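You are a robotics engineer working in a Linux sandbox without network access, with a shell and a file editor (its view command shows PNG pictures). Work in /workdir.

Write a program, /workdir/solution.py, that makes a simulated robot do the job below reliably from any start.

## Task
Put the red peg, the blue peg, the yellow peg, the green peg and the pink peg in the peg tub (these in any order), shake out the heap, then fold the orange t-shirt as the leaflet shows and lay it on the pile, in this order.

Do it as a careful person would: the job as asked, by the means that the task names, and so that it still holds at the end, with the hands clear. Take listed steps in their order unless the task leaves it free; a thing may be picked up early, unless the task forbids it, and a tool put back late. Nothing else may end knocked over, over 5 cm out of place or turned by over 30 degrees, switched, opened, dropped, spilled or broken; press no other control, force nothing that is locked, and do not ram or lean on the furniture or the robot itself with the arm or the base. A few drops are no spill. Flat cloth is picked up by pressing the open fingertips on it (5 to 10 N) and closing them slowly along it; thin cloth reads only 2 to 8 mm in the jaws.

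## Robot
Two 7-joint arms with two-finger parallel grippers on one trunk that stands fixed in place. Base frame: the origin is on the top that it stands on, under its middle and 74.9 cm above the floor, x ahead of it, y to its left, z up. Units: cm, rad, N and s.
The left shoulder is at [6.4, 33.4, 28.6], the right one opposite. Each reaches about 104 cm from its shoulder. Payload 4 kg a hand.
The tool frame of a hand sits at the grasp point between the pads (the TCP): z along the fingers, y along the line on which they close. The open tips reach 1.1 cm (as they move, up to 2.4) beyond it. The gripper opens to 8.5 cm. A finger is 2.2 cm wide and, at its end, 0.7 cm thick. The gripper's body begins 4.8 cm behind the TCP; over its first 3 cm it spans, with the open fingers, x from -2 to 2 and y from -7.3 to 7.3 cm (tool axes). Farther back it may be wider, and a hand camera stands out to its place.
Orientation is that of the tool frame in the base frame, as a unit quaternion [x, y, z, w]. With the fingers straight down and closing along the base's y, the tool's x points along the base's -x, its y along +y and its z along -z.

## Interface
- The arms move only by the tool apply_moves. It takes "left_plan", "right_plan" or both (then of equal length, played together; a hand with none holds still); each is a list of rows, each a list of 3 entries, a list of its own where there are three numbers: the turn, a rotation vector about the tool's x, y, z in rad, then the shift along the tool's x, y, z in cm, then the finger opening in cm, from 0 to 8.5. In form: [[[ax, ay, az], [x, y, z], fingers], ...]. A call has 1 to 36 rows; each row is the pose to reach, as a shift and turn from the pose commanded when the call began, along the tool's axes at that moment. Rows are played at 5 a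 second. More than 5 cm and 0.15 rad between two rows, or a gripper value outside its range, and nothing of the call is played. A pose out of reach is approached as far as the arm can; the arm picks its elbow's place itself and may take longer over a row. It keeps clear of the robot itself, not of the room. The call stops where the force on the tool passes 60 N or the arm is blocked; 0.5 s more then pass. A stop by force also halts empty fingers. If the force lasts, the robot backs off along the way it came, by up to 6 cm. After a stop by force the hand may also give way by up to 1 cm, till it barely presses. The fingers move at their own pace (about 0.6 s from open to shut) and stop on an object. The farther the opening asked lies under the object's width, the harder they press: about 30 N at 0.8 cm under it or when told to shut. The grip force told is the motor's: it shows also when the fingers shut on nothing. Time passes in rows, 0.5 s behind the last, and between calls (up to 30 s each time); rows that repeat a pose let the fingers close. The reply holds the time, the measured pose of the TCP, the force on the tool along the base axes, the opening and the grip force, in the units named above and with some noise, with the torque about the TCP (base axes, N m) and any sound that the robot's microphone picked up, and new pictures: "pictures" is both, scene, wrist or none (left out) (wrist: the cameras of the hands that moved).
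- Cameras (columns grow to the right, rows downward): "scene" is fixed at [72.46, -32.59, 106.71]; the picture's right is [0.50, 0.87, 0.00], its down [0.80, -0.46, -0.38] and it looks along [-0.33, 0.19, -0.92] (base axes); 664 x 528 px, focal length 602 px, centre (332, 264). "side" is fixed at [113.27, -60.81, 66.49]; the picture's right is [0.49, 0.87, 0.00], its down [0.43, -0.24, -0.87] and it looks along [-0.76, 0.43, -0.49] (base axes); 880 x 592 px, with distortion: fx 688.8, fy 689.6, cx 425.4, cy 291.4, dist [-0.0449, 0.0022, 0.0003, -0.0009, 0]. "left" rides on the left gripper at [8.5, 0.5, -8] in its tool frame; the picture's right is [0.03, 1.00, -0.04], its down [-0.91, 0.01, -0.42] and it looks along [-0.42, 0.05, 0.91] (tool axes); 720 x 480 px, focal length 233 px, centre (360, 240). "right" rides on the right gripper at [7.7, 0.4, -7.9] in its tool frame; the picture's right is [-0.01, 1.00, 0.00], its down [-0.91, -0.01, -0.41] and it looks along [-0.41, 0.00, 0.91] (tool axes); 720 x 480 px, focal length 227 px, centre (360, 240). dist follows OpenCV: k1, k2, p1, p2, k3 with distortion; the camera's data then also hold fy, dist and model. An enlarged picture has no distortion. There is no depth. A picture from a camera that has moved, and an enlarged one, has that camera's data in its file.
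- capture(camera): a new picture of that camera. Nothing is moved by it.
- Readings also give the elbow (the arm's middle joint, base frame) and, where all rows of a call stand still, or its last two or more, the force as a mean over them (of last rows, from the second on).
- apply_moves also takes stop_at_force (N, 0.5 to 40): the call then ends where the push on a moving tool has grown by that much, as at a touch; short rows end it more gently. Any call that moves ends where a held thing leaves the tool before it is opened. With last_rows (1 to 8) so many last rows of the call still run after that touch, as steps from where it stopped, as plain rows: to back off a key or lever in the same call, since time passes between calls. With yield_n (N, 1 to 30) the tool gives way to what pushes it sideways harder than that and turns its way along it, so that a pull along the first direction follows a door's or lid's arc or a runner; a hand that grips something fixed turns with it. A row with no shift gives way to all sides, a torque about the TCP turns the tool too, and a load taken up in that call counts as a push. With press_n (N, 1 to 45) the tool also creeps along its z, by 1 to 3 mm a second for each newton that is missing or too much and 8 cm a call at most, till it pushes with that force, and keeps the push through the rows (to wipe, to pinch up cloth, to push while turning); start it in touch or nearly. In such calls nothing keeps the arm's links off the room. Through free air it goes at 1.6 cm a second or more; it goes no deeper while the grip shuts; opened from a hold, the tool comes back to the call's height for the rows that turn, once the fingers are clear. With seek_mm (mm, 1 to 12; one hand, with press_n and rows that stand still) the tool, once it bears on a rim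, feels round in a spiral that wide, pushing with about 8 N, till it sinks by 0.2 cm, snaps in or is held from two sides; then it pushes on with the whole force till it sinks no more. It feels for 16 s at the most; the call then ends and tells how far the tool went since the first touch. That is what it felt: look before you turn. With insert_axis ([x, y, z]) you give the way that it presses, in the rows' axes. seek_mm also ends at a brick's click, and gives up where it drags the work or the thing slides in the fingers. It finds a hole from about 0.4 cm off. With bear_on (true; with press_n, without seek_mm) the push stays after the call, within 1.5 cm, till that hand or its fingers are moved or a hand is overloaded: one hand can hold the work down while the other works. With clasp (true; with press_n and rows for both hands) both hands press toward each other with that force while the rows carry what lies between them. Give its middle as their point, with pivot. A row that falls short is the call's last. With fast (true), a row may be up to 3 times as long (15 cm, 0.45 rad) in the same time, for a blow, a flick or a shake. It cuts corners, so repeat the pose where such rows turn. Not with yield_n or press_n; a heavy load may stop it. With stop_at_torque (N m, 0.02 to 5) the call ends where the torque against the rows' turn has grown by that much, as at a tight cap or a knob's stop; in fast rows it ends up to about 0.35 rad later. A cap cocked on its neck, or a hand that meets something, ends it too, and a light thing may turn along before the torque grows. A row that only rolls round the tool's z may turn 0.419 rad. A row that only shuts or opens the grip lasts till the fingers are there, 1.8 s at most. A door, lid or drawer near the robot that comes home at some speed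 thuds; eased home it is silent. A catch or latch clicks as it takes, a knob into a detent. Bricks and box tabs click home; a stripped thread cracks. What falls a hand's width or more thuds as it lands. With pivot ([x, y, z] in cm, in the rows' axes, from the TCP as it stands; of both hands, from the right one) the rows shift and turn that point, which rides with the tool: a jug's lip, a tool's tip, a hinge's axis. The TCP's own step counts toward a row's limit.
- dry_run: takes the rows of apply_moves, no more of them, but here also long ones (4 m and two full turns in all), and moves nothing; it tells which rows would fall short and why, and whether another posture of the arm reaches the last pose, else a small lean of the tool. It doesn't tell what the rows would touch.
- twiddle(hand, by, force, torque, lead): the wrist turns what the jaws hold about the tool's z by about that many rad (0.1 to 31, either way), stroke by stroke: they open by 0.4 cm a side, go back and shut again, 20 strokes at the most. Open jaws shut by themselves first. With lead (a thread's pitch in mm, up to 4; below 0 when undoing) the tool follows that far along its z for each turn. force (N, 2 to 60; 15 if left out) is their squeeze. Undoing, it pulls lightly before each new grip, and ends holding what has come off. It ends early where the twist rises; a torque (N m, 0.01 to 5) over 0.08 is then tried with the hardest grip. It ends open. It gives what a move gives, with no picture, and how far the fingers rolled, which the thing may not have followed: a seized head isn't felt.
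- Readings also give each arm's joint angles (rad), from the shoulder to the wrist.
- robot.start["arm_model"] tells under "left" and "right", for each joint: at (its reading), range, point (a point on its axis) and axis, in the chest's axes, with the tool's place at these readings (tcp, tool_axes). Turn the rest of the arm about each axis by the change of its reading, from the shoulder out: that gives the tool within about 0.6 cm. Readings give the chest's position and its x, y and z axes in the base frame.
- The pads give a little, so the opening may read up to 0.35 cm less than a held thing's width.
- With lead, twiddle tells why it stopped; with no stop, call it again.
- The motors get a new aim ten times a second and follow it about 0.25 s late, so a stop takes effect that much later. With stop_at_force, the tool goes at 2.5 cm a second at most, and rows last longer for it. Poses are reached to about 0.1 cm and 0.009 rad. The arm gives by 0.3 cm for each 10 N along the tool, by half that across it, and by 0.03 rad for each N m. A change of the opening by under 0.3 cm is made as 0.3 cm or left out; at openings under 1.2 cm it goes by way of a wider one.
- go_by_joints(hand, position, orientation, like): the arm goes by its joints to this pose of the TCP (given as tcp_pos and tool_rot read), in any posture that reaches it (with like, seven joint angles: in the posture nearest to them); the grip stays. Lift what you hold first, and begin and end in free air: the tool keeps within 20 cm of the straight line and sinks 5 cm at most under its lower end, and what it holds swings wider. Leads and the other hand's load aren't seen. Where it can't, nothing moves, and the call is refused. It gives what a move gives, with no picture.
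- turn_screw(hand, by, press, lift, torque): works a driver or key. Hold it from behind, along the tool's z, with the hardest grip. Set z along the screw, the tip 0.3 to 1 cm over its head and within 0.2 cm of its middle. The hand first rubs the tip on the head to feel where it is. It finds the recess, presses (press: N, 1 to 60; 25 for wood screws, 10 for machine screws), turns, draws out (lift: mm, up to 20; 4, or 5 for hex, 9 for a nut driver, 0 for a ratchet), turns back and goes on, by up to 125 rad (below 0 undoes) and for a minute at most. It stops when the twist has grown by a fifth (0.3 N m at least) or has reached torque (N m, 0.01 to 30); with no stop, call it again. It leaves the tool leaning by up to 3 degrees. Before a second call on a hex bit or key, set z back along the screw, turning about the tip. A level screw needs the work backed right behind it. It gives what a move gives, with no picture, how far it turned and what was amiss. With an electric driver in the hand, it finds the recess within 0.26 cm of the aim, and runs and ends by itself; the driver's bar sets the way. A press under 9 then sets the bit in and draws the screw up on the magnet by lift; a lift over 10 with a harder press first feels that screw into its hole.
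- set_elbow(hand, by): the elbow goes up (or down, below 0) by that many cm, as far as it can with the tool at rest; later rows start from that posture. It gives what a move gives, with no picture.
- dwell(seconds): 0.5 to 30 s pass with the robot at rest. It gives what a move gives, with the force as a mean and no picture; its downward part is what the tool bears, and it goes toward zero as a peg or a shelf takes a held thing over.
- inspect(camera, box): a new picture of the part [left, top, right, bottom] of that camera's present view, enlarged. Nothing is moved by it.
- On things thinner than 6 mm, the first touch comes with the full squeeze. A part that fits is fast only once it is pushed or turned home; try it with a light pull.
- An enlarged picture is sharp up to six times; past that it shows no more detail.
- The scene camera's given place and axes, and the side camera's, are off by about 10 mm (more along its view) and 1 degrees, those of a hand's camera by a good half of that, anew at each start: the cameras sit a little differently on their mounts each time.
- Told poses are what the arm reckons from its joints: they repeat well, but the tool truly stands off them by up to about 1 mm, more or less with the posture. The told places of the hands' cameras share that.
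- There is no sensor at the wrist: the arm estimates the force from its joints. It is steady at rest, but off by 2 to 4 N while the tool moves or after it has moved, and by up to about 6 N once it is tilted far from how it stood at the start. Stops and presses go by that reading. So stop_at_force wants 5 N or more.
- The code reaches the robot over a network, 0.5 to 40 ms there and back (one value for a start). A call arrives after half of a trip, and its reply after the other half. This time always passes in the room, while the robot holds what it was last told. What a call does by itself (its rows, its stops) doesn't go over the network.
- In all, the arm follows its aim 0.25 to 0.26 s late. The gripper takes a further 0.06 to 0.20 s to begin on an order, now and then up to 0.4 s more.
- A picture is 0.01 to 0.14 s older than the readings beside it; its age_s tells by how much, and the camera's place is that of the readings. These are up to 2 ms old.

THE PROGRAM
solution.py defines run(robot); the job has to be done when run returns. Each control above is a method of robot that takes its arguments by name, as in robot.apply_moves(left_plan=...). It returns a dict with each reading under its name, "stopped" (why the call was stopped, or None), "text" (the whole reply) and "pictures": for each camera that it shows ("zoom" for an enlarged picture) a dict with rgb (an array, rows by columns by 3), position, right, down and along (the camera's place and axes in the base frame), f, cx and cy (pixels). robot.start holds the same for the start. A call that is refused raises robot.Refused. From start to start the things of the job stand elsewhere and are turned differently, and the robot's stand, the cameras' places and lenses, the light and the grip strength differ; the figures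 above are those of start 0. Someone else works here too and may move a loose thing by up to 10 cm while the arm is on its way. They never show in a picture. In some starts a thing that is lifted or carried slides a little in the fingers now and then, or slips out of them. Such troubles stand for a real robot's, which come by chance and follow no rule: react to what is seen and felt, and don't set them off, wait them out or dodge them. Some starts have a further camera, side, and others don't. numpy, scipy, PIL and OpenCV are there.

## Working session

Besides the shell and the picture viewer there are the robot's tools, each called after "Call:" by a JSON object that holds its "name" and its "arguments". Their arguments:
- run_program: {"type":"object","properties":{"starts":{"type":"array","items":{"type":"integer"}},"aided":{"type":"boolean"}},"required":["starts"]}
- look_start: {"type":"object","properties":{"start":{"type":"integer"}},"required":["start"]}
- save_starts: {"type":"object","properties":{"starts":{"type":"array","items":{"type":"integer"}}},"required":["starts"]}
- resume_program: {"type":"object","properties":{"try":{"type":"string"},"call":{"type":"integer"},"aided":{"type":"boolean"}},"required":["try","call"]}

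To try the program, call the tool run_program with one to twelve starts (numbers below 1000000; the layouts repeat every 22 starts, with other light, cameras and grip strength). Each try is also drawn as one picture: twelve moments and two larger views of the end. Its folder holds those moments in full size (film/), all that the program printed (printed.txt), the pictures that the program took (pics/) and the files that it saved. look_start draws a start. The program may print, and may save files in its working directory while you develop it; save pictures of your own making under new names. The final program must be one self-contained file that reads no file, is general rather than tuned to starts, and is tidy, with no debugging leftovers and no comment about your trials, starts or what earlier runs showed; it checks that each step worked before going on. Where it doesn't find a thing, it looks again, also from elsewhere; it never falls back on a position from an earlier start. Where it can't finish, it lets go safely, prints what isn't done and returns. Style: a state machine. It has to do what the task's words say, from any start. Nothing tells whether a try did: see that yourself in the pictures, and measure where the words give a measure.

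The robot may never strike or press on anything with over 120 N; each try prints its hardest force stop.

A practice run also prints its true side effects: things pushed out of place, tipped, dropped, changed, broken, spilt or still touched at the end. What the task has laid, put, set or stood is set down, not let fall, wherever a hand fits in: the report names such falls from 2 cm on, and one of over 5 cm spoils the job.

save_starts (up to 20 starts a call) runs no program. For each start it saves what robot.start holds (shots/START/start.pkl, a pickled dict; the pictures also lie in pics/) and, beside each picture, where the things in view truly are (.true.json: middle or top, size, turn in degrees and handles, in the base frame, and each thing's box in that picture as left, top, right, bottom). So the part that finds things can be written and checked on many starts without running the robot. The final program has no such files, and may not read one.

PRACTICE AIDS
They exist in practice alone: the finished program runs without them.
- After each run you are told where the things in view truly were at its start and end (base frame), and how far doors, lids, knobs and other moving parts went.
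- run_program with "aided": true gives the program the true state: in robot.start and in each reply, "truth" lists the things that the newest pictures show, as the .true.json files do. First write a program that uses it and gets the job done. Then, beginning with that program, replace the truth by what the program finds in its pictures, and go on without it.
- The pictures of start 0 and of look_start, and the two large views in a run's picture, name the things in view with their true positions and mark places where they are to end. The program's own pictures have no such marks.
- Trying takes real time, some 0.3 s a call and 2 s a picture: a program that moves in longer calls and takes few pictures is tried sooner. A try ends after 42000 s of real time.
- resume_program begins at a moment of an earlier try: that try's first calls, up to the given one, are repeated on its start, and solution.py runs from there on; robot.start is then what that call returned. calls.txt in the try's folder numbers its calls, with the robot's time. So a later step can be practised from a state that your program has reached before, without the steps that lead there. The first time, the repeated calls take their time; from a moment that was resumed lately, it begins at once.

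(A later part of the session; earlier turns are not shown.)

```bash
cd /workdir && sed -n '/GOAL 12.0/,/GOAL 12.6/p' runs/045_start123/log.txt | cut -c1-220 | head -50
```

```text
GOAL 12.0 [74.5, -13.5] 38
   c21 [74s] t=49.9 apply_m14 L[90.9,3,9.8] h-86 l[41,-11] o0.0 F[2,2,-0] sw6 R[93.3,-30.5,10] h79 l[35,8] o0.0 F[0,2,-1] sw9
   c22 [77s] t=52.0 set_elb R[93.3,-30.5,10.5] h79 l[34,8] o0.0 F[-0,1,-1] sw4
   c23 [80s] t=53.8 apply_m5 L[90.9,3,0.1] h-86 l[48,3] o0.0 F[0,2,-0] sw1 R[93.2,-30.6,-0] h94 l[32,2] o0.0 F[-0,1,-0] sw3
   c24 [81s] t=54.7 apply_m2 L[91.1,0.7,0.1] h-86 l[48,4] o0.0 F[1,0,-1] sw1 R[93,-28.1,0.2] h94 l[32,2] o0.0 F[0,-0,-2] sw3
   c25 [85s] t=56.2 apply_m5 L[91.5,0.2,0.1] h-85 l[48,4] o0.0 F[-2,12,2] sw1 R[93.1,-27.8,0.2] h94 l[32,1] o0.0 F[-1,-12,-1] sw3
   c26 [92s] t=58.4 apply_m8 L[92.1,1.6,-0] h-97 l[40,-10] o0.0 F[3,15,2] sw5 R[87.7,-26.5,0.2] h81 l[24,-5] o0.0 F[1,-15,2] sw1
   c27 [99s] t=60.3 apply_m7 L[91.6,2.1,0.1] h-109 l[39,-12] o0.0 F[8,13,1] sw6 R[81.5,-24,0.2] h69 l[15,-7] o0.0 F[-3,-13,4] sw1
   c28 [105s] t=62.3 set_elb L[91.6,2.2,0.1] h-109 l[39,-13] o0.0 F[9,14,1] sw2
   c29 [112s] t=64.4 apply_m8 L[89.9,1.7,0.1] h-122 l[38,-16] o0.0 F[11,13,3] sw4 R[74.6,-21.4,0.1] h58 l[7,-4] o0.0 F[-4,-12,4] sw1
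   c30 [118s] t=66.6 apply_m8 L[86.7,0.7,0.2] h-134 l[28,-18] o0.0 F[17,13,3] sw6 R[67,-18.8,0] h46 l[-1,0] o0.0 F[-8,-11,6] sw1
   c31 [122s] t=67.8 set_elb L[86.7,0.7,0.2] h-134 l[28,-18] o0.0 F[17,14,3] sw4
   c32 [129s] t=69.9 apply_m8 L[82.5,-0.8,0.2] h-146 l[23,-23] o0.0 F[17,12,3] sw7 R[59.1,-15.7,-0.1] h34 l[-0,0] o0.0 F[-9,-9,4] sw0
   c33 [135s] t=72.0 set_elb L[82.5,-0.8,0.2] h-146 l[23,-23] o0.0 F[16,12,3] sw1
   c34 [138s] t=72.7 apply_m1 L[83.1,-0.8,-0.1] h-147 l[21,-24] o0.0 F[1,0,1] sw1 R[57.7,-16.2,0.4] h34 l[1,1] o0.0 F[1,1,1] sw1
TROUBLE a move fell short
== clear_hands t=72.7 c34
   c35 [139s] t=74.0 apply_m1 L[83.1,-0.9,0.9] h-147 l[21,-24] o2.81 F[2,1,-2] sw1 R[57.7,-16.2,0.7] h34 l[1,1] o2.81 F[-0,1,1] sw1
   c36 [141s] t=75.1 apply_m2 L[85.5,4.6,3.1] h-147 l[21,-24] o2.81 F[1,1,-2] sw1 R[59.6,-22,3.7] h34 l[1,1] o2.81 F[-1,2,0] sw1
   c37 [144s] t=78.7 apply_m13 L[41.8,44.1,35.7] h-45 l[0,-0] o3.08 F[0,1,-1] sw3 R[42,-43.9,36] h30 l[0,-0] o3.08 F[-0,2,1] sw0
== see_pile t=78.7 c37
   c38 [147s] t=81.3 apply_m9 R[55.8,-21,23.5] h30 l[23,7] o4.0 F[-0,0,1] sw1
   c39 [148s] t=81.3 capture
   pile [74.1, -14.2] 36.0 true [74.3, -13.9, 3.9] -56.0
SEAT [0.1, -0.5] -4
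   c40 [154s] t=85.8 apply_m11 L[85.2,0.4,9.9] h32 l[29,-19] o0.0 F[2,1,1] sw8 R[56.6,-17.6,10.8] h32 l[0,0] o0.0 F[-3,2,1] sw1
   c41 [156s] t=87.5 apply_m5 L[84.9,0.3,-0.1] h32 l[26,-31] o0.0 F[2,2,-1] sw5 R[56.5,-17.6,0.1] h32 l[0,-0] o0.0 F[-2,2,0] sw1
   c42 [158s] t=88.5 apply_m2 L[83.1,-1.1,0.2] h32 l[26,-31] o0.0 F[2,2,-1] sw5 R[58.5,-16.3,0.1] h32 l[-0,-0] o0.0 F[-2,1,1] sw1
   c43 [161s] t=90.1 apply_m5 L[82.5,-1,0.1] h33 l[27,-30] o0.0 F[10,6,0] sw6 R[59.3,-15.8,0.1] h32 l[-1,-0] o0.0 F[-10,-7,5] sw1
   c44 [167s] t=92.0 apply_m7 L[85.7,-0.1,0.1] h43 l[32,-24] o0.0 F[8,9,0] sw7 R[65.4,-18.7,-0] h43 l[-1,-0] o0.0 F[-12,-4,6] sw2
   c45 [170s] t=93.1 set_elb L[85.7,-0.1,0.1] h43 l[32,-24] o0.0 F[8,8,1] sw5
   c46 [175s] t=95.0 apply_m7 L[88.4,0.9,0.1] h54 l[36,-19] o0.0 F[8,10,2] sw6 R[71.9,-21.5,-0.1] h53 l[7,-5] o0.0 F[-11,-6,5] sw2
   c47 [179s] t=96.1 set_elb L[88.4,0.8,0.1] h54 l[36,-19] o0.0 F[8,10,2] sw5
   c48 [185s] t=98.0 apply_m7 L[90,1.3,0.1] h64 l[39,-12] o0.0 F[4,12,5] sw7 R[78.1,-23.7,-0.1] h64 l[7,-4] o0.0 F[-11,-8,2] sw2
   c49 [191s] t=99.8 set_elb L[90,1.3,0.1] h64 l[39,-12] o0.0 F[4,12,6] sw4
   c50 [197s] t=101.6 apply_m6 L[90.9,1.3,0.1] h75 l[38,-10] o0.0 F[5,18,4] sw5 R[83.5,-25.8,-0.1] h74 l[16,-5] o0.0 F[-9,-10,4] sw2
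   c51 [202s] t=103.3 apply_m6 L[90.9,1.2,-0.1] h86 l[39,-9] o0.0 F[4,17,3] sw5 R[88.7,-27.3,-0.1] h85 l[24,-2] o0.0 F[-8,-12,4] sw3
   c52 [206s] t=104.6 set_elb L[90.9,1.2,-0.1] h86 l[39,-8] o0.0 F[4,17,3] sw4
   c53 [211s] t=106.3 apply_m6 L[90.3,0.3,-0.1] h96 l[40,-2] o0.0 F[-2,18,6] sw6 R[93.7,-28.1,-0.2] h96 l[32,3] o0.0 F[-3,-12,2] sw4
   c54 [214s] t=107.5 set_elb L[90.3,0.3,-0.1] h96 l[40,-2] o0.0 F[-2,17,7] sw4
   c55 [216s] t=108.4 apply_m1 L[89.7,0.8,0.1] h95 l[40,-4] o0.0 F[1,-0,0] sw4 R[93.8,-28.7,0.1] h97 l[32,5] o0.0 F[-2,3,-0] sw4
TROUBLE a move fell short
== clear_hands t=108.4 c55
   c56 [218s] t=109.7 apply_m1 L[89.7,0.9,1.3] h95 l[40,-4] o2.81 F[1,1,-0] sw4 R[93.8,-28.8,1.1] h97 l[32,5] o2.81 F[0,2,-0] sw4
   c57 [219s] t=110.6 apply_m2 L[91.8,6.4,3.4] h95 l[40,-4] o2.81 F[1,-0,1] sw4 R[94,-34.7,3.3] h97 l[32,5] o2.81 F[-1,3,-1] sw4
   c58 [222s] t=114.1 apply_m12 L[42,44,36.1] h45 l[0,0] o3.08 F[-0,-1,0] sw1 R[42.1,-44,36.1] h30 l[-0,-0] o3.08 F[-0,1,1] sw1
== see_pile t=114.1 c58
   c59 [225s] t=116.9 apply_m10 R[78.7,-18.1,23.7] h15 l[24,5] o4.0 F[-0,2,-1] sw1
   c60 [226s] t=116.9 capture
   pile [98.1, -13.3] 101.0 true [97.9, -13.2, 3.9] 9.0
```

```bash
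cd /workdir && cat dev/src/25_room.py
```

```text
# ---------------------------------------------------------------- the things on the table

LEAFLET, LEAFLET_TOP, LEAFLET_RIDGE = (42.0, 19.3), 26.5, 3.7
PILE_BOARD, PILE, PILE_TOP, FULL_PILE_TOP = (26.0, 21.0), (22.9, 18.9), 5.1, 9.5
PEG_BOARD, BOARD_TOP = (32.0, 17.0), 0.9
TUB, TUB_FLOOR, TUB_TOP = (14.0, 11.0), 1.3, 4.5
PEG_LENGTH, PEG_TOP = 7.4, 1.2
# Each peg's hue, and by how much its colour stands out at the least.
PEG_COLOURS = {"red": (-3, 0.3), "pink": (27, 0.17), "blue": (130, 0.33), "green": (-148, 0.3), "yellow": (-84, 0.16)}
POSTS = ((0.0, 0.0), (6.0, 33.0), (6.0, -33.0))


def fit_rectangle(grid, inside, outside, size, angles):
    """The frame in which a rectangle best covers `inside` and is ringed by `outside`, and how well."""
    cells = np.rint(np.asarray(size)[::-1] / grid.cell / 2 - 0.5).astype(int) * 2 + 1
    wider = cells + 2 * round(2.0 / grid.cell)
    maps = np.dstack([inside, outside]).astype(np.float32)
    fits = []
    for angle in angles:
        turn = cv2.getRotationMatrix2D(tuple(grid.middle[::-1]), -math.degrees(angle - grid.frame.angle), 1)
        turned = cv2.warpAffine(maps, turn, grid.shape[::-1])
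        core, whole = (cv2.boxFilter(turned, -1, tuple(map(int, n)), normalize=False, borderType=cv2.BORDER_CONSTANT)
                       for n in (cells, wider))
        score = core[..., 0] / cells.prod() + 0.5 * (whole - core)[..., 1] / (wider.prod() - cells.prod())
        best = np.argwhere(score >= score.max() - 1e-3)
        best = best[norm(best - best[0]) * grid.cell < 4].mean(0)
        fits.append((Frame(Frame(grid.frame.origin, angle).world((best - grid.middle) * grid.cell), angle),
                     score.max() / 1.5))
    return max(fits, key=lambda fit: fit[1])


class Room:
    """The table and what stands on it."""

    def __init__(self):
        self.grid = Grid(Frame(np.array([45.0, 0.0]), 0.0), (190, 190), 1.0)
        self.table = -0.4
        self.top = np.ones(self.grid.shape, bool)
        self.bare = self.top
        self.leaflet = self.pile = self.board = self.tub = self.heap = None
        self.supposed = {}
        self.update()

    def survey(self, views):
        """Find the table's top, and each thing by the patch of the top that it hides in every view."""
        grid = self.grid

        def share(test, height):
            tones = [view.sample(xyz(grid.xy, self.table + height)) for view in views]
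            return sum(test(t) * is_lit(t) for t in tones) / np.maximum(sum(is_lit(t) for t in tones), 1)

        green = share(is_table, 0.0)
        parts = grid.blobs(grid.opened(green > 0.55, 2.0), 150)
        if not parts:
            return False
        joined = grid.blobs((grid.depth(np.any(parts, 0)) > -7) | grid.opened(green > 0.2, 2.0), 150)[0]
        self.top = grid.box(*grid.rectangle(np.any(parts, 0) & joined))
        self.bare = grid.opened(green > 0, 1.5) & self.top
        hidden = self.top & ~self.bare
        orange = hidden & (share(lambda tones: redness(tones) > 0.3, 2.0) > 0.7)
        heaps = grid.blobs(orange_cells(grid, share(redness, 2.0) * orange), 60)
        self.heap = grid.xy[heaps[0]].mean(0) if heaps else None
        pale, heap = share(is_pale, 3.5), heaps[0] if heaps else 0
        looks = {PEG_BOARD: 1 - 0.25 * pale, PILE_BOARD: 0.75 + 0.25 * pale, LEAFLET: 0.75 + 0.25 * pale}

        def explain(left, sizes):
            choices = [(0.0, {})]
            for size in sizes:
                frame, score = fit_rectangle(grid, left * looks[size], self.bare, size, np.radians(np.arange(0, 180, 4)))
                if score > 0.6:
                    rest, frames = explain(left * ~grid.box(frame, size), sizes - {size})
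                    choices.append((score + rest, {size: frame, **frames}))
            return max(choices, key=lambda choice: choice[0])

        self.board, self.pile, self.leaflet = map(explain(hidden * (1 - 0.5 * heap), set(looks))[1].get, looks)
        if self.leaflet and heaps:
            self.leaflet = self._fit_leaflet(views)
        self.tub = self.board
        self.update()
        return all(thing is not None for thing in (self.leaflet, self.pile, self.board, self.heap))

    def _fit_leaflet(self, views):
        """The frame, facing the heap, in which the table shows just outside the leaflet's edges and not within them."""
        edges = []
        for grown in (-0.5, 1.0):
            half = np.divide(LEAFLET, 2) + grown
            gable = np.array([(0, -half[1], 0), (0, LEAFLET_RIDGE, LEAFLET_TOP + grown), (0, half[1], 0)])
            near, far = (gable + (end * half[0], 0, self.table) for end in (-1, 1))
            edges.extend(np.linspace(np.r_[near, near[:2], far[:2]], np.r_[far, near[1:], far[1:]], 12).reshape(-1, 3))
        edges, weights = np.array(edges), np.repeat([1.0, -1.0], len(edges) // 2)
        best = replace(self.leaflet, angle=self.leaflet.angle + math.pi * (self.leaflet.local(self.heap)[1] > 0))
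        for step in (2.0, 0.6):
            frames = [Frame(best.world((u * step, v * step)), best.angle + deg(1.5 * turn * step))
                      for u, v, turn in itertools.product(range(-4, 5), range(-4, 5), range(-2, 3))]
            points = np.array([xyz(frame.world(edges[:, :2]), edges[:, 2]) for frame in frames])
            best = frames[np.argmin(sum(is_table(view.sample(points)) @ weights for view in views)
                                    + [0.1 * norm(frame.origin - self.leaflet.origin) for frame in frames])]
        return best

    @contextmanager
    def as_if(self, **frames):
        """Plan as if the pile, the board or the tub stood in these frames, or were not there where one is None."""
        before, self.supposed = self.supposed, {**self.supposed, **frames}
        self.update()
        try:
            yield
        finally:
            self.supposed = before
            self.update()

    def update(self):
        """Work out the heights of things, the distances from them and the space left for cloth."""
        grid = self.grid
        pile, board, tub = (self.supposed.get(name, getattr(self, name)) for name in ("pile", "board", "tub"))
        self.floor = np.zeros(grid.shape)
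        if board:
            self.floor[grid.box(board, PEG_BOARD)] = BOARD_TOP
        self.heights = np.zeros(grid.shape)
        if pile:
            self.heights[grid.box(pile, PILE_BOARD)] = BOARD_TOP
            self.heights[grid.box(pile, PILE)] = FULL_PILE_TOP
        if tub:
            self.heights[grid.box(tub, TUB)] = TUB_TOP
        if self.leaflet:
            side, half = self.leaflet.local(grid.xy)[..., 1], LEAFLET[1] / 2 + 1
            roof = np.interp(side, [-half, LEAFLET_RIDGE - 1, LEAFLET_RIDGE + 1, half], [1, LEAFLET_TOP, LEAFLET_TOP, 1])
            self.heights = np.where(grid.box(self.leaflet, np.add(LEAFLET, 1)), roof, self.heights)
        posts = np.min([norm(grid.xy - post) for post in POSTS], 0)
        self.clear = np.minimum(grid.depth(self.heights == 0), posts - 6.0)
        self.inland = grid.depth(self.top)
        self.levels = np.array([h for h in np.arange(2.0, LEAFLET_TOP + 1, 2.5) if (self.heights >= h).any()])
        self.gaps = np.dstack([np.zeros(grid.shape + (0,))] + [over(grid.depth(self.heights < h), 0.5) for h in self.levels])

    def distance(self, points):
        """How far points are from the things on the table and from the trunk."""
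        rise = over(points[..., 2:] - self.table - self.levels)
        things = np.hypot(self.grid.at(self.gaps, points), rise).min(-1, initial=99.0)
        return np.minimum(things, norm(points[..., :2]) - np.where(points[..., 2] < 14, 5.5, 3.5))

    def surface(self, xy):
        """The height of what cloth would lie on at these places."""
        tops = ((self.board, PEG_BOARD, BOARD_TOP), (self.pile, PILE_BOARD, BOARD_TOP), (self.pile, PILE, PILE_TOP))
        return self.table + np.max([top * (np.abs(frame.local(xy)) < np.add(size, 0.4) / 2).all(-1) for frame, size, top in tops], 0)

    def highest(self, xy, within):
        """The height of the tallest thing near any of these places."""
        near = self.grid.at(self.gaps, xy).reshape(-1, len(self.levels) or 1).min(0, initial=99.0) < within
        return self.table + max([0.0, *self.levels[near[:len(self.levels)]]])


def find_pile(view, room, near):
    """The pile's frame, pointing to its collar; None if it does not show."""
    def cream_patches(grid):
        tones = view.sample(xyz(grid.xy, room.table + PILE_TOP - 0.8))
        cream = is_pale(tones) & (tones[..., 2] > -0.25) & room.grid.at(room.inland > -6, grid.xy)
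        return tones, cream, grid.blobs(grid.opened(grid.closed(cream, 0.5), 3.0), 200)

    wide, fits = Grid(near, (90, 90), 0.5), []
    taken = wide.box(room.leaflet, LEAFLET) | wide.box(room.board, PEG_BOARD)
    for patch in cream_patches(wide)[2]:
        grid = Grid(Frame(wide.xy[patch].mean(0), 0.0), (44, 44), 0.25)
        tones, cream, _ = cream_patches(grid)
        white = norm(tones[..., :2] - WHITE) < 0.01
        cream &= white | (norm(tones[..., :2] - np.nanmedian(tones[wide.at(patch, grid.xy) & ~white], 0)[:2]) < 0.06)
        frame = grid.frame
        for turns in (np.arange(-90, 90, 6), np.arange(-4, 5)):
            frame, score = fit_rectangle(grid, cream, ~cream, np.subtract(PILE, 1.2), frame.angle + np.radians(turns))
        shade = cv2.morphologyEx(cv2.GaussianBlur(np.nan_to_num(tones[..., 2]), (0, 0), 1.5), cv2.MORPH_BLACKHAT,
                                 np.ones((17, 17), np.uint8))
        if score > 0.75 and wide.area(patch) < 750 and wide.area(patch & taken) < 100:
            fits.append((score, max((replace(frame, angle=frame.angle + a) for a in (0, math.pi)),
                                    key=lambda f: shade[grid.box(replace(f, origin=f.world((6.5, 0))), (7, 11))].mean())))
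    return max(fits, key=lambda fit: fit[0], default=(0, None))[1]


def find_pile_board(view, room, near, top):
    """The frame of the board under a pile of that height. It is the given one, unless the table shows there."""
    frame, eye = near, view.position
    corners = np.concatenate([xyz(room.pile.corners(PILE), room.table + z) for z in (BOARD_TOP, top)]) - eye
    hidden = eye + corners * (room.table + 0.6 - eye[2]) / corners[:, 2:]
    for size, turns in (((42, 37), np.arange(-40, 41, 4)), ((32, 27), np.arange(-3, 3.1, 0.5))):
        grid = Grid(frame, size, 0.2)
        tones = view.sample(xyz(grid.xy, room.table + 0.6))
        if grid.area(is_table(tones) & grid.box(frame, np.subtract(PILE_BOARD, 0.4))) < 6:
            break
        wood = is_lit(tones) & (hue_and_strength(tones)[1] < 0.5) & (room.grid.at(room.inland, grid.xy) > 2)
        wood &= ~(grid.hull(hidden) | grid.box(room.leaflet, np.add(LEAFLET, 14)) | grid.box(room.board, PEG_BOARD))
        board = np.where(is_table(tones), 0.0, 0.75 + 0.25 * wood) + 0.05 * grid.box(near, PILE_BOARD)
        frame = fit_rectangle(grid, board, 0 * board, PILE_BOARD, frame.angle + np.radians(turns))[0]
    return frame


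def find_tub(view, room):
    """The tub's frame, along its longer side; None if it does not show."""
    grid = Grid(room.tub, (46, 46), 0.2)
    tones = view.sample(xyz(grid.xy, room.table + TUB_TOP))
    wood = ~is_table(tones) & is_lit(tones) & grid.box(room.board, PEG_BOARD) & ~grid.box(room.tub, TUB)
    if grid.area(wood) < 20:
        return None
    steel = is_pale(tones) & is_lit(tones) & (tones[..., 1] > np.percentile(tones[wood, 1], 30) + 0.11)
    steel = ndimage.binary_fill_holes(grid.closed(grid.opened(steel, 0.25), 0.8))
    unsure = ~steel & (~is_lit(tones) | (hue_and_strength(tones)[1] > 0.45))
    frame = room.tub
    for turns in (np.arange(-90, 90, 6), np.arange(-4, 5)):
        frame, score = fit_rectangle(grid, steel + 0.6 * unsure, ~steel, TUB, frame.angle + np.radians(turns))
    return frame if score > 0.8 else None


def find_board(view, room, frame):
    """The peg board's frame, which is about the given one; None if it does not show."""
    for cell, size, turns in ((0.5, (76, 76), np.arange(-90, 90, 5)), (0.2, (44, 30), np.arange(-4, 4.1, 0.5))):
        grid = Grid(frame, size, cell)
        tones = view.sample(xyz(grid.xy, room.table + BOARD_TOP))
        wood = grid.closed(grid.opened((tones[..., 0] > 0.06) & (tones[..., 2] > -0.45), 0.5), 1.0)
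        wood |= ndimage.binary_fill_holes(wood) & ~is_table(tones)
        wood &= ~grid.box(room.leaflet, LEAFLET) & ~grid.box(room.pile, PILE_BOARD)
        sure = wood * np.where(room.grid.at(room.top, grid.xy), 1 - 0.15 * is_pale(tones), 0.55)
        frame, score = fit_rectangle(grid, sure, sure < 1, PEG_BOARD, frame.angle + np.radians(turns))
    return frame if score > 0.75 else None


@dataclass
class Peg:
    colour: str
    frame: Frame
    foot: float
    length: float

    @property
    def whole(self):
        return abs(self.length - PEG_LENGTH) < 1


def find_pegs(view, room, grid):
    """The best match outside the tub for each peg: a narrow patch that has more of its colour than what is round it."""
    tones = view.sample(xyz(grid.xy, room.table + 1.3))
    colours = np.nan_to_num(tones[..., :2] - WHITE).astype(np.float32)
    usable = (tones[..., 2] + np.maximum(over(tones[..., 0]), tones[..., 1]) > -0.75) & (room.grid.at(room.inland, grid.xy) > -2)
    usable &= ~grid.box(room.leaflet, LEAFLET) & ~grid.box(room.tub, TUB) & (norm(grid.xy - room.heap) > 14)
    wood = colours[usable & grid.box(room.board, PEG_BOARD)]
    wood = np.median(wood, 0) if len(wood) * grid.cell ** 2 > 40 else np.zeros(2)
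    disc = cv2.getStructuringElement(cv2.MORPH_ELLIPSE, (round(1.8 / grid.cell) * 2 + 1,) * 2)
    found = []
    for colour, (hue, least) in PEG_COLOURS.items():
        rise = cv2.morphologyEx(over(colours @ along(deg(hue)), over(wood @ along(deg(hue)))), cv2.MORPH_TOPHAT, disc)
        rise *= usable & (unit(colours) @ along(deg(hue)) > 0.7)
        for patch in grid.blobs(grid.closed(rise > 0.6 * least, 0.4), 2.5):
            peak = np.percentile(rise[patch], 85)
            blob = grid.blobs(grid.closed(patch & (rise > 0.45 * peak), 0.4), 0)[0]
            frame, size = grid.rectangle(blob)
            tone = np.median(colours[patch & (rise >= peak)], 0)
            off = abs(wrap(angle_of(tone) - deg(hue)))
            on_table = room.grid.at(room.inland, frame.origin) > over(PEG_LENGTH - 1, size[0])
            if on_table and 3.5 < size[0] < 9.8 and 0.8 < size[1] < 3.6 and peak > least and off < deg(30):
                spread = grid.xy[blob] - grid.xy[blob].mean(0)
                frame.angle = float(angle_of(np.linalg.eigh(spread.T @ spread)[1][:, 1]))
                frame.origin = frame.world((0, frame.local(grid.xy[grid.hull(grid.xy[blob])].mean(0))[1]))
                levels = room.surface(frame.world([(-3, 0), (0, 0), (3, 0)]))
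                foot = float(max(levels[1], levels[::2].mean()))
                scale = (view.position[2] - foot - 0.6 * PEG_TOP) / (view.position[2] - room.table - 1.3)
                frame.origin = view.position[:2] + (frame.origin - view.position[:2]) * scale
                doubt = abs(size[0] - PEG_LENGTH) + 5 * off + 2 * abs(math.log(norm(tone) / (0.42 if colour == "pink" else 0.75)))
                found.append((doubt, Peg(colour, frame, foot, size[0])))
    pegs = {}
    for _, peg in sorted(found, key=lambda match: match[0]):
        if peg.colour not in pegs and all((np.abs(p.frame.local(peg.frame.origin)) > (3, 1)).any() for p in pegs.values()):
            pegs[peg.colour] = peg
    return list(pegs.values())


def peg_grip(peg, others, room):
    """Where along a peg to grip it, how wide, and from what level, so that the fingers come down on nothing else."""
    grips = []
    for shift, opening in itertools.product(np.arange(-3.0, 3.1, 0.75), (4.0, 3.0)):
        beside = np.linspace(0.9, opening / 2 + 1.0, 4)
        fingers = peg.frame.world(list(itertools.product(shift + np.array([-1.4, 0, 1.4]), np.r_[beside, -beside])))
        level = max(peg.foot, room.surface(fingers).max())
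        things = [(room.tub, TUB)] + [(other.frame, (PEG_LENGTH, 1.9)) for other in others]
        blocked = sum((np.abs(frame.local(fingers)) < np.divide(size, 2)).all(-1).sum() for frame, size in things)
        blocked += 3 * over(10.5, norm(peg.frame.world((shift, 0)) - POSTS).min())
        grips.append((4 * (level - peg.foot) + 0.5 * abs(shift) + 0.6 * (opening < 4) + 0.7 * blocked, shift, opening, level))
    return min(grips)[1:]
```

```bash
cd /workdir && cat dev/src/50_job.py dev/src/70_fold.py dev/src/90_tail.py; cat build.sh
```

```text
# ---------------------------------------------------------------- the job

# How far ahead in its frame, and how high, the hands are while hanging cloth is laid down.
LAY_BY_HEM = ((42.5, 46), (42.5, 38), (39.5, 32), (6.5, 2.2), (1.5, 1.0))
LAY_BY_SHOULDERS = ((0, 44), (0, 36), (3, 30), (32, 2.2), (37, 1.0))
LAY_ON_PILE = ((14.6, 25), (14.6, 21), (10.1, 17.7), (-4.7, 4.2), (-7.7, 1.2), (-12.7, 1.2))
LAY_BY_DIAGONAL = ((27, 34), (27, 24), (4, 2.5), (0, 1.5))
LAY_BY_ONE_END = ((40, 52), (40, 44), (3, 5), (0, 2))
COLLAR_ON_PILE = np.array([(11.3, 5.1), (11.3, -5.1)])
FOLDINGS = 4
TUB_SLOTS = ((-3.4, 0.0), (3.4, 0.0), (0.0, 0.0), (-1.7, 1.0), (1.7, 1.0))


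class Job:
    """The state machine. Each state is a method that does one step, checks it and returns the next state."""

    def __init__(self, robot):
        self.room = Room()
        self.arms = Arms(robot, self.room)
        self.eyes = Eyes(self.arms)
        self.cloth = Cloth(self.arms, self.room)
        self.pile = Tray(self.arms, "pile", "pile", PILE_BOARD, PILE, PILE_TOP)
        self.board = Tray(self.arms, "board", "tub", PEG_BOARD, TUB, TUB_TOP)
        self.undone = ["put the pegs in the tub", "shake out the heap", "fold the t-shirt", "lay it neatly on the pile"]
        self.fallback = self.survey
        self.visits = {}
        self.views = []
        self.stowed, self.peg_places = 0, []
        self.pegs = self.peg = self.peg_in_hand = None
        self.shirt = self.laid = self.frame = self.layout = self.cover = self.after_pile = None
        self.widest = 0.0
        self.stands_tried = []

    def run(self):
        state = self.survey
        while state:
            try:
                state = state()
            except Trouble as trouble:
                print(f"{state.__name__}: {trouble}")
                remedies = ((self.recover, 16), (self.give_up, 1), (self.stop, 3))
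                state = next((remedy for remedy, most in remedies if self.again(remedy.__name__, most)), None)
        if self.undone:
            print("Not done: " + "; ".join(self.undone))

    def again(self, what, most):
        """Count an attempt at something; false once there have been more than `most`."""
        self.visits[what] = self.visits.get(what, 0) + 1
        return self.visits[what] <= most

    def done(self, *steps):
        self.undone = [step for step in self.undone if step not in steps]

    # ---- getting out of trouble

    def recover(self):
        self.clear_hands()
        return self.fallback

    def give_up(self):
        self.fallback, self.after_pile = self.stop, self.return_board
        self.clear_hands()
        return self.return_pile

    def stop(self):
        self.fallback = self.stop
        self.clear_hands()

    def clear_hands(self):
        """Set down whatever is held, open the fingers and take both hands to their rests."""
        arms, room = self.arms, self.room
        full = [hand for hand in HANDS if arms.grip[hand] < 2 and arms.opening(hand) > arms.grip[hand] + 0.08
                and arms.tip(hand)[2] > room.highest(arms.tip(hand), 1.0) + 2.5]
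        if full and self.again("set down", 2):
            tips = np.array([arms.tip(hand) for hand in full])
            shifts = room.grid.xy[::2, ::2].reshape(-1, 2) - tips[:, :2].mean(0)
            cost = norm(shifts) + sum(5 * strain(hand, tip + xyz(shifts, 0.0))
                                      + 9 * over(10.0, room.grid.at(np.minimum(room.clear, room.inland), tip[:2] + shifts))
                                      for hand, tip in zip(full, tips))
            places = tips[:, :2] + shifts[np.argmin(cost)]
            arms.go({hand: [Way(xyz(place, z), arms.grip[hand]) for z in (max(tips[:, 2].max(), room.table + 8), room.table + 7)]
                     for hand, place in zip(full, places)})
            arms.nudge({hand: (room.surface(place) + 0.6 - arms.tip(hand)[2]) * UP for hand, place in zip(full, places)},
                       pace=(0.5, 0.1), stop_at_force=7)
        self.visits["set down"] = 0
        arms.nudge({hand: 0.3 * UP for hand in HANDS}, grip=2.8)
        if self.again("go to rest", 3):
            if any(norm(arms.tip(hand) - REST[hand]) > 2 for hand in HANDS) and self.visits["go to rest"] != 2:
                arms.part()
            arms.travel({}, 16.0)
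        else:
            for hand in sorted(HANDS, key=lambda h: SIDE[h] * arms.tip(h)[1]):
                arms.unwind(hand, [*REST[hand], azimuth(hand, REST[hand]), 0, 0])
        self.visits["go to rest"] = 0

    # ---- looking

    def look(self, points, height, anew):
        """A view of places on the table from about that far above them; if `anew`, rather by the other camera."""
        arms, eyes, points = self.arms, self.eyes, xyz(points, self.room.table)
        way = Way((points.min(0) + points.max(0)) / 2 + height * UP, 4.0, sees=points)
        hand = min(HANDS, key=lambda h: arms.cost({h: [way]}) + 0.005 * norm(arms.tip(h) - way.at)
                   + 100 * eyes.glare[h] + 9 * (anew and h == eyes.last_used))
        arms.travel({hand: way}, 16.0)
        return eyes.take(hand)

    def see_tray(self, tray, find):
        """Look for a board where it should stand, then where it came from, till it shows in the middle of a view."""
        expected = aimed = found = tray.frame
        halfway = expected.angle + expected.seen(tray.came_from or expected).angle / 2
        for height in (36.0, 44.0, 40.0, 52.0, 44.0):
            view = self.look(aimed.corners(np.add(tray.size, 10)), height, not found)
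            found = find(view, self.room, aimed)
            if not found:
                aimed = tray.came_from if aimed is expected and tray.came_from else expected
                continue
            tray.stands_at(Frame(found.origin, halfway + wrap(found.angle - halfway, math.pi)))
            if norm(found.origin - aimed.origin) < 6:
                return view
            aimed = tray.frame
        raise Trouble(f"the {tray.name} is not to be seen")

    def survey(self):
        arms = self.arms
        if not self.again("survey", 3):
            return self.stop
        arms.rise(41.0)
        self.views, shift = [], 7.0 * (self.visits["survey"] - 1)
        self.visits["study pile"] = self.visits["look for pegs"] = 0
        for k, (x, y, z, heading, tilt) in enumerate(((48, 25, 48, 0, 40), (40, 22, 46, 90, 22), (44, 24, 35, -50, 14))):
            poses = {hand: [x + shift, SIDE[hand] * (y + shift), z, SIDE[hand] * deg(heading),
                            *(deg(tilt) * along(SIDE[hand] * deg(heading)))] for hand in HANDS}
            if k == 0:
                for hand in sorted(HANDS, key=lambda h: SIDE[h] * arms.tip(h)[1]):
                    arms.unwind(hand, poses[hand])
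            else:
                arms.play({hand: [np.array([*pose, 4.0])] for hand, pose in poses.items()}, BRISK, hold=1)
            self.views += [self.eyes.take(hand) for hand in HANDS]
        self.eyes.balance(self.views)
        self.eyes.calibrate(self.views)
        return self.touch_table if self.room.survey(self.views) else self.survey

    def touch_table(self):
        """Feel for the table's height at a bare place."""
        arms, room = self.arms, self.room
        bare = room.grid.depth(room.bare & (room.clear > 0))
        places = xyz(room.grid.xy[bare > 5], 0.0)
        costs = {hand: strain(hand, places) + 0.03 * norm(places[:, :2] - room.heap) + 0.3 * over(11.0, bare[bare > 5])
                 for hand in HANDS}
        ways = {hand: Way(places[np.argmin(costs[hand])] + 2.5 * UP, 0.0, 0.0, deg(90), tilt=0.0) for hand in HANDS}
        hand = min(HANDS, key=lambda h: arms.cost({h: [ways[h]]}))
        arms.travel({hand: ways[hand]}, 16.0)
        if not arms.nudge({hand: -5.5 * UP}, pace=(0.25, 0.1), stop_at_force=6):
            raise Trouble("the table was not felt")
        room.table = arms.tip(hand)[2] + 0.13
        arms.nudge({hand: 4 * UP})
        return self.choose_peg

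    # ---- pegs

    def choose_peg(self):
        """See which pegs are still outside the tub and pick the next one."""
        room = self.room
        self.fallback = self.choose_peg
        if not self.again("look for pegs", 5):
            return self.survey if self.again("search for pegs", 1) else self.study_pile
        doubts = self.visits["look for pegs"] - 1
        view = self.look(room.board.corners((36, 30)) + 8 * min(doubts, 1) * along(2.0 * doubts), 38.0 + 4 * doubts, doubts > 0)
        tub = find_tub(view, room)
        room.tub = tub or room.tub
        board = find_board(view, room, room.board)
        room.board = board if board and board.near(room.board, 12.0, deg(45)) else room.board
        room.update()
        self.pegs, all_in = find_pegs(view, room, Grid(room.board, (76, 66), 0.2)), self.stowed >= len(PEG_COLOURS)
        left = [peg for peg in self.pegs if self.tries(peg) < (6 if peg.whole and not all_in else 2)
                and (not all_in or peg.whole and norm(peg.frame.origin - room.board.origin) < 30)]
        if tub and all_in and not left:
            self.done("put the pegs in the tub")
            return self.study_pile
        if not (tub and left):
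            return self.choose_peg
        self.peg = min(left, key=lambda p: self.tries(p) + 1.5 * (not p.whole) + norm(p.frame.origin - tub.origin) / 50)
        self.peg_places.append(self.peg.frame.origin)
        self.visits["look for pegs"] *= not self.peg.whole
        return self.take_peg if self.again("peg", 22) else self.stop

    def tries(self, peg):
        """How often a hand has gone for a peg at that place."""
        return sum(norm(place - peg.frame.origin) < 3 for place in self.peg_places)

    def take_peg(self):
        """Look at the peg from close above till the hand is well placed, and pick it up."""
        arms, peg = self.arms, self.peg
        others = [other for other in self.pegs if other is not peg]

        def way(height):
            shift, opening, level = peg_grip(peg, others, self.room)
            return Way(xyz(peg.frame.world((shift, 0)), level + height), opening, peg.frame.angle + math.pi / 2,
                       deg(10), deg(42 if self.tries(self.peg) < 3 else 56), deg(16))

        stowing = self.in_tub(TUB_FLOOR + 0.5)
        hand = min(HANDS, key=lambda h: arms.cost({h: [way(9.0), way(0.5)]}) + arms.cost({h: [stowing]})
                   + 4 * self.visits.get((peg.colour, h), 0) + 40 * self.eyes.glare[h])
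        self.again((peg.colour, hand), 0)
        for _ in range(3):
            arms.travel({hand: way(9.0)}, 14.0, {hand: [way(0.5)]})
            aimed, seen = peg, find_pegs(self.eyes.take(hand), self.room, Grid(peg.frame, (30, 30), 0.1))
            peg = min(seen, key=lambda p: norm(p.frame.origin - aimed.frame.origin), default=None)
            if not peg or norm(peg.frame.origin - aimed.frame.origin) > (12 if peg.colour == aimed.colour else 2.5):
                return self.choose_peg
            off = np.abs(aimed.frame.local(peg.frame.origin))
            if off[1] < 0.8 and off[0] < 0.8 + abs(PEG_LENGTH - peg.length) / 2:
                peg = peg if peg.length > PEG_LENGTH - 0.8 else aimed
                break
        arms.go({hand: [way(3.0)]}, {hand: [way(0.5)]})
        touched = arms.go({hand: [way(0.5)]}, pace=GENTLE, stop_at_force=8)
        arms.nudge({hand: (0.3 if touched else -0.1) * UP}, grip=0.6)
        if not 0.8 < arms.opening(hand) < 2.6:
            arms.nudge({hand: [0.3 * UP, 0.3 * UP, 8 * UP]}, grip=4.0)
            return self.choose_peg
        pose = arms.pose(hand)
        self.peg_in_hand = (peg.frame.origin - pose[:2]) @ along(pose[3]), pose[4:6] @ along(pose[3])
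        arms.go({hand: [replace(way(8.0), grip=0.6)]})
        return self.stow_peg

    def in_tub(self, height, offset=0.0, pitch=0.0):
        """The way of a hand that holds a peg over the next free slot of the tub."""
        room, slot = self.room, TUB_SLOTS[min(self.stowed, 4)][0]
        return Way(xyz(room.tub.world((slot, 0)) - offset, room.table + height), 0.6, room.tub.angle,
                   pitch=pitch, tilt=0.0, cant=deg(16))

    def stow_peg(self):
        """Lower the peg, as level as it lay, into the next free slot of the tub."""
        arms, room = self.arms, self.room
        hand = min(HANDS, key=arms.grip.get)
        layer, (ahead, pitch) = TUB_SLOTS[min(self.stowed, 4)][1], self.peg_in_hand
        kept = float(np.clip(pitch, -deg(28), deg(28)))
        way = partial(self.in_tub, pitch=kept)
        for _ in range(3):
            arms.travel({hand: way(12.0)}, 9.0, {hand: [way(TUB_FLOOR + 1)]})
            tub = find_tub(self.eyes.take(hand), room)
            if not (tub and 1.5 < norm(tub.origin - room.tub.origin) < 12):
                break
            room.tub = tub
            room.update()
        if arms.opening(hand) < 0.8:
            raise Trouble("the peg left the fingers")
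        offset = ahead * along(arms.pose(hand)[3])
        lowest = way(TUB_FLOOR + 0.5 + max(layer, PEG_LENGTH / 2 * math.sin(abs(pitch - kept))), offset)
        arms.go({hand: [way(TUB_TOP + 1.5, offset)]}, {hand: [lowest]})
        arms.go({hand: [lowest]}, pace=(0.4, 0.1), stop_at_force=7)
        arms.nudge({hand: 0.1 * UP}, grip=2.7)
        arms.go({hand: [replace(way(8.0, offset), grip=2.7)]})
        self.stowed += 1
        self.visits["look for pegs"] = 0
        return self.choose_peg


    # ---- folding

    def fold_sides(self):
        """Fold each side over by its hem corner and by its sleeve's seam, so that the sleeve lies back on it."""
        cloth, shirt, frame = self.cloth, self.shirt, self.frame
        self.done("shake out the heap")
        self.visits["lay"] = self.visits["tuck"] = 0
        if not self.again("fold", FOLDINGS + 1):
            return self.give_up
        foot = np.mean([shirt.edge(frame.world((5, 0)), side * frame.left) for side in (1, -1)], 0)
        axis = unit(frame.world(shirt.collar(frame).mean(0)) - foot)
        self.frame = frame = Frame(foot - 5 * axis, float(angle_of(axis)))
        for k, side in enumerate((1, -1)):
            shirt, inward = self.see_shirt() if k else shirt, -side * frame.left
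            sleeve = min(17.0, side * frame.local(shirt.edge(frame.world((33, 0)), -inward))[1] - 1.3)
            seam = Spot(frame.world((33, side * sleeve)), inward, 3.0)
            hem = self.corner_spot(shirt.corners(frame, deg(135))[k], frame.ahead, inward)
            folds = []
            for spot, crease, stroke in ((cloth.level_spot(seam), 9.25, 1.0), (hem, 8.55, 3.2)):
                ahead, left = frame.local(spot.bite)
                folds.append(Fold(spot, frame.world((ahead, 2 * side * crease - left)), 1.5, stroke))
            together, singly = cloth.folders(folds), [cloth.folders([fold]) for fold in folds]
            for _, work in [together] if together[0] < singly[0][0] + singly[1][0] + 10 else singly:
                cloth.fold(work)
        return self.fold_hem

    def fold_hem(self):
        """Check the strip that the sides have left, and fold its hem up to the collar."""
        self.fallback = self.fold_hem
        shirt = self.see_shirt()
        frame, size = shirt.rectangle(self.frame.angle)
        if size[0] < FOLDED[0] + 4:
            return self.check_packet
        self.measures = dict(length=size[0], width=size[1], out=shirt.sticks_out(frame, size), off=self.frame.local(frame.origin)[1], **{f"w{v}": norm(shirt.edge(frame.world((v - 21, 0)), frame.left) - shirt.edge(frame.world((v - 21, 0)), -frame.left)) for v in (3, 20, 35)})  # DEV
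        if self.overhang().max() > 0 and self.again("tuck", 3):
            return self.tuck
        if not (self.good_enough(abs(size[1] - FOLDED[1]) - 2.2, NECK[0] - 2.5 - size[0], shirt.sticks_out(frame, size) - 2.5)
                and self.again("fold the hem", 9)):
            return self.shake_out
        crease, folds = size[0] / 2 - FOLDED[0] - 0.8, []
        for side in (1, -1):
            spot = self.cloth.level_spot(Spot(shirt.rear_corner(frame, side) + 0.9 * frame.ahead, frame.ahead, 3.8, deg(30), 0.1))
            ahead, left = frame.local(spot.bite)
            folds.append(Fold(spot, frame.world((2 * crease - ahead, left)), 2.2, 4.5))
        self.cloth.fold(self.cloth.folders(folds)[1])
        self.frame = frame
        self.laid = frame.world([(-4, 13), (25, 13), (25, -13), (-4, -13)])
        return self.check_packet

    def overhang(self):
        """How much too far each point of the strip's outline lies from its middle line or from its side."""
        outline, (strip, size) = self.shirt.outline, self.shirt.rectangle(self.frame.angle)
        return np.maximum(np.abs(self.frame.local(outline)[:, 1]) - FOLDED[1] / 2 - 1.6,
                          np.abs(strip.local(outline)[:, 1]) - size[1] / 2 - 1.3)

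    def tuck(self):
        """Fold in what still stands out at a side of the strip."""
        frame = self.frame
        ahead, left = frame.local(self.shirt.outline[np.argmax(self.overhang())])
        side = np.sign(left)
        spot = self.cloth.level_spot(Spot(frame.world((ahead, left - 0.8 * side)), -side * frame.left, 3.0))
        target = frame.world((ahead, side * np.clip(17.0 - abs(left), 1.0, 5.5)))
        self.cloth.fold(self.cloth.folders([Fold(spot, target, 2.2, 2.5)])[1])
        return self.fold_hem

    def good_enough(self, *excesses):
        """Whether no measure is over its limit; the last attempt at folding is judged less strictly."""
        return max(excesses) < (0.0 if self.visits["fold"] < FOLDINGS else 1.5)

    def check_packet(self):
        """Check the folded shirt, wherever it lies."""
        self.fallback = self.check_packet
        shirt = self.see_shirt(0.8)
        if self.on_pile().mean() > 0.1:
            return self.check_pile
        self.cover, self.pile.top = None, PILE_TOP
        self.frame, size = shirt.rectangle(self.frame.angle)
        self.measures = dict(length=size[0], width=size[1], out=shirt.sticks_out(self.frame, size), fill=shirt.area / size.prod())  # DEV
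        neat = self.good_enough(*np.abs(size - FOLDED) - 2.2, shirt.sticks_out(self.frame, size) - 1.6)
        if neat and not shirt.face_up:
            return self.fetch_pile if self.again("fetch the pile", 9) else self.give_up
        self.after_pile = self.shake_out
        return self.return_pile

    # ---- the pile

    def on_pile(self):
        """Which of the shirt's points lie over the pile."""
        return (np.abs(self.room.pile.local(self.shirt.points)) < np.divide(PILE, 2)).all(1)

    def see_pile(self):
        """Find the pile, by the t-shirt if that covers it, and the board under it."""
        def under_shirt(view, room, near):
            shirt = Shirt(view, room, Grid(near, (60, 60), 0.25), PILE_TOP + 1.2)
            return shirt.found and Frame(shirt.centre, shirt.rectangle(near.angle - self.cover.angle)[0].angle).placed(self.cover)

        tray = self.pile
        view = self.see_tray(tray, under_shirt if self.cover else find_pile)
        tray.board = tray.frame.seen(find_pile_board(view, self.room, tray.frame.placed(tray.board), tray.top))
        return tray.frame

    def closed_end(self, side):
        """The spots at which the hands take the folded shirt."""
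        return {hand: Spot(self.shirt.rear_corner(self.frame, SIDE[hand] * side) + self.frame.ahead, self.frame.ahead,
                           5.5, deg(15), 0.1, deg(12), 0.62) for hand in HANDS}

    def carry(self, spots, pile):
        """The ways of the hands that lift the folded shirt by its closed end and lay it on a pile, turned over."""
        left, right = (spots[hand].bite for hand in HANDS)
        middle, angle, span, ahead = (left + right) / 2, float(angle_of(left - right)), norm(left - right), self.frame.ahead
        side, table = -np.sign(across(ahead) @ (left - right)), self.room.table
        stops = [(xyz(middle + v * ahead, table + z), angle, span) for v, z in ((0, 0), (4.5, 8), (13, 19), (14, 30))]
        shorter, aside = FOLDED[0] - np.ptp(self.shirt.outline @ ahead), -self.frame.local(middle)[1]
        slant = 0.5 * wrap(self.frame.angle + math.pi / 2 - angle, math.pi)
        lane = Frame(pile.world((shorter / 2 + 0.2, aside + 8 * slant)), pile.angle + slant)
        stops += [(xyz(lane.world((v, 0)), table + PILE_TOP + z), lane.angle + side * math.pi / 2, span - 0.2) for v, z in LAY_ON_PILE]
        (lifted, *_), (arrived, final, _) = stops[3:5]
        if lifted[0] + arrived[0] < 50:
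            stops.insert(4, (np.r_[27.0, (lifted + arrived)[1:] / 2], np.mean(uncrossed(np.r_[angle, final])), span))
        ways = self.cloth.abreast(*stops)
        for left, right in zip(*ways.values()):
            for way in (left, right):
                way.jaws, way.slack, way.rigid = angle_of(left.at - right.at) + math.pi / 2, deg(15), 25.0
                way.cant, way.lean = deg(16 if way.at[2] < table + PILE_TOP + 2 else 48), np.zeros(2)
        return ways

    def carrying(self, pile):
        """The cost of laying the folded shirt on the pile in that frame, and the hands' side there."""
        choices = []
        with self.room.as_if(pile=pile):
            for side in (1, -1):
                spots = self.closed_end(-side)
                _, worst, total = self.arms.plan({hand: [self.cloth.over_spot(spots[hand], 0.0), *path]
                                                  for hand, path in self.carry(spots, pile).items()}, from_here=False)
                choices.append((worst + 0.3 * total, side))
        return min(choices)

    def fetch_pile(self):
        """Slide the pile to where both hands can lay the shirt on it, if they can't where it stands."""
        pile = self.see_pile()
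        stands = sorted(((cost + self.carrying(stand)[0] + 8 * sum(stand.near(tried) for tried in self.stands_tried), stand)
                         for cost, stand, _ in self.layout.pile_stands(7, walk(self.shirt.outline, 5.0)[0])),
                        key=lambda stand: stand[0])
        least, stand = np.inf, pile
        for cost, other in stands:
            if cost < least and not other.near(pile):
                cost += 1.5 * self.pile.plan(other)[0]
            if cost < least:
                least, stand = cost, other
        self.stands_tried.append(stand)
        if not stand.near(pile):
            self.pile.slide(stand)
            if not self.see_pile().near(stand, 2.5, deg(8)):
                return self.check_packet
        return self.lay_on_pile

    def lay_on_pile(self):
        """Lift the folded shirt by its closed end and lay it down the other way, so that it is turned over."""
        cloth, pile = self.cloth, self.room.pile
        self.frame = self.see_shirt(0.8).rectangle(self.frame.angle)[0]
        spots = self.closed_end(-self.carrying(pile)[1])
        ways = self.carry(spots, pile)
        cloth.pinch(spots, ways, 15.0)
        self.laid = pile.corners((32, 28))
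        carry, lay = ({hand: path[part] for hand, path in ways.items()} for part in np.s_[:-5, -5:])
        self.arms.go(carry, lay, pace=(3.0, 0.12), hold=2)
        cloth.check_held(HANDS)
        cloth.lay(lay, 4.5, GENTLE)
        self.stands_tried, self.visits["straighten"] = [], 0
        return self.check_pile

    def check_pile(self):
        """Check that the shirt lies neatly on the pile, with its edges on the pile's and its collar on top, in the middle."""
        pile, shirt = self.room.pile, self.see_shirt(PILE_TOP + 1.2)
        frame, size = shirt.rectangle(pile.angle)
        self.cover, self.pile.top = Frame(shirt.centre, frame.angle).seen(pile), FULL_PILE_TOP - 1
        off_edges = np.abs(pile.local(frame.corners(size)) - pile.local(pile.corners(PILE))).max()
        off_middle = np.abs(shirt.neckline(frame) - COLLAR_ON_PILE)[:, 1].max()
        self.measures = dict(collar=off_middle, length=size[0], width=size[1], dv=pile.local(frame.origin)[0], du=pile.local(frame.origin)[1], turn=math.degrees(frame.angle - pile.angle), edges=off_edges, out=shirt.sticks_out(frame, size), pull=self.collar_pull()[0], nu=shirt.neckline(pile)[:, 1].mean(), nv=shirt.neckline(pile)[:, 0].mean())  # DEV
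        if shirt.face_up and off_edges < 5 and 1.6 < self.collar_pull()[0] < 7 and self.again("straighten", 3):
            return self.straighten
        square = np.abs(size - FOLDED - 0.2).max() < 2.2 and off_edges < 2.4 and shirt.sticks_out(frame, size) < 1.5
        if square and shirt.face_up and off_middle < 2.4:
            self.done("fold the t-shirt", "lay it neatly on the pile")
        elif self.visits["fold"] < FOLDINGS and self.again("take back", 6):
            return self.take_back
        self.after_pile = self.return_board
        return self.return_pile

    def collar_pull(self):
        """How far a tip of the collar wants to be pulled outward or ahead, on which side, and its shift on the pile."""
        shifts = COLLAR_ON_PILE - self.shirt.neckline(self.room.pile)
        return max((norm(over(shift * (1, side))), side, shift) for side, shift in zip((1, -1), shifts))

    def straighten(self):
        """Draw the shirt's upper half into line by one shoulder, and draw out the crease that this leaves by the other."""
        _, side, shift = self.collar_pull()
        self.pull_shoulder(side, np.maximum(shift, (-0.8, -np.inf)))
        if abs(shift[1]) > 2:
            self.see_shirt(PILE_TOP + 1.2)
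            self.pull_shoulder(-side, np.array([0.35 * abs(shift[1]), 0.0]))
        return self.check_pile

    def pull_shoulder(self, side, shift):
        cloth, pile = self.cloth, self.room.pile
        left, right = pile.world(self.shirt.neckline(pile))
        neck = Frame((left + right) / 2, angle_of(left - right) - math.pi / 2)
        spot = Spot(self.shirt.nearest(neck.world((-0.9, 6.6 * side))) - 0.9 * neck.ahead, -neck.ahead, 3.0, deg(30))
        start, level = pile.local(spot.bite), self.room.table + PILE_TOP
        ways = [Way(xyz(pile.world(start + share * shift + (ahead, 0)), level + height), 0.0, neck.angle,
                    deg(45), deg(56), deg(48), rigid=5.0)
                for share, ahead, height in ((0.2, -0.3, 4.5), (1.1, -0.3, 4.5), (1, 0, 1), (1, 2.5, 1))]
        hand = min(HANDS, key=lambda h: self.arms.cost({h: [cloth.over_spot(spot, 0.0), *ways]}))
        cloth.pinch({hand: spot}, {hand: ways}, 15.0)
        cloth.lay({hand: ways}, 3.0, (1.5, 0.1))

    def take_back(self):
        """Lift the shirt off the pile and put it down where it was folded, to begin anew."""
        arms, cloth, room = self.arms, self.cloth, self.room
        points = self.shirt.points[self.shirt.grid.depth(self.shirt.mask)[self.shirt.mask] > 3]
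        spot = Spot(points[np.argmin(norm(points - room.pile.origin))], room.pile.ahead, 5.0, thickness=0.2)
        spot = cloth.level_spot(spot, self.shirt.centre)
        ways = [Way(xyz(xy, room.table + z)) for xy, z in ((spot.at, 42), (self.frame.origin, 42), (self.frame.origin, 6))]
        hand = min(HANDS, key=lambda h: arms.cost({h: [cloth.over_spot(spot, 0.0), *ways]}))
        cloth.pinch({hand: spot}, {hand: ways}, 18.0)
        self.laid = self.frame.corners((36, 36))
        arms.go({hand: ways})
        cloth.check_held([hand])
        cloth.let_go([hand], 5.5)
        return self.check_packet

    def return_pile(self):
        self.fallback = self.return_pile
        return self.put_back(self.pile, self.see_pile, self.after_pile)

    def return_board(self):
        self.fallback = self.return_board
        return self.put_back(self.board, self.see_board, self.stop)

    def put_back(self, tray, see, then):
        """Slide a board back to where it stood, and see that it stands there."""
        step = f"put the {tray.name} back in its place"
        if tray.home and self.again(step, 5):
            see()
            if not tray.is_home():
                tray.slide_home()
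                return self.fallback
        elif not tray.is_home():
            self.undone.append(step)
        self.visits[step], self.fallback = 0, then
        return then

def run(robot):
    Job(robot).run()
#!/bin/sh
cd /workdir
if [ "$1" = final ]; then cat dev/src/*.py > solution.py; else cat dev/src/[0-8]*.py $EXTRA dev/src/90_tail.py dev/hooks.py $AFTER > solution.py; fi
python3 -c "import ast;ast.parse(open('/workdir/solution.py').read())"; wc -l solution.py
python3 tools/names.py
```

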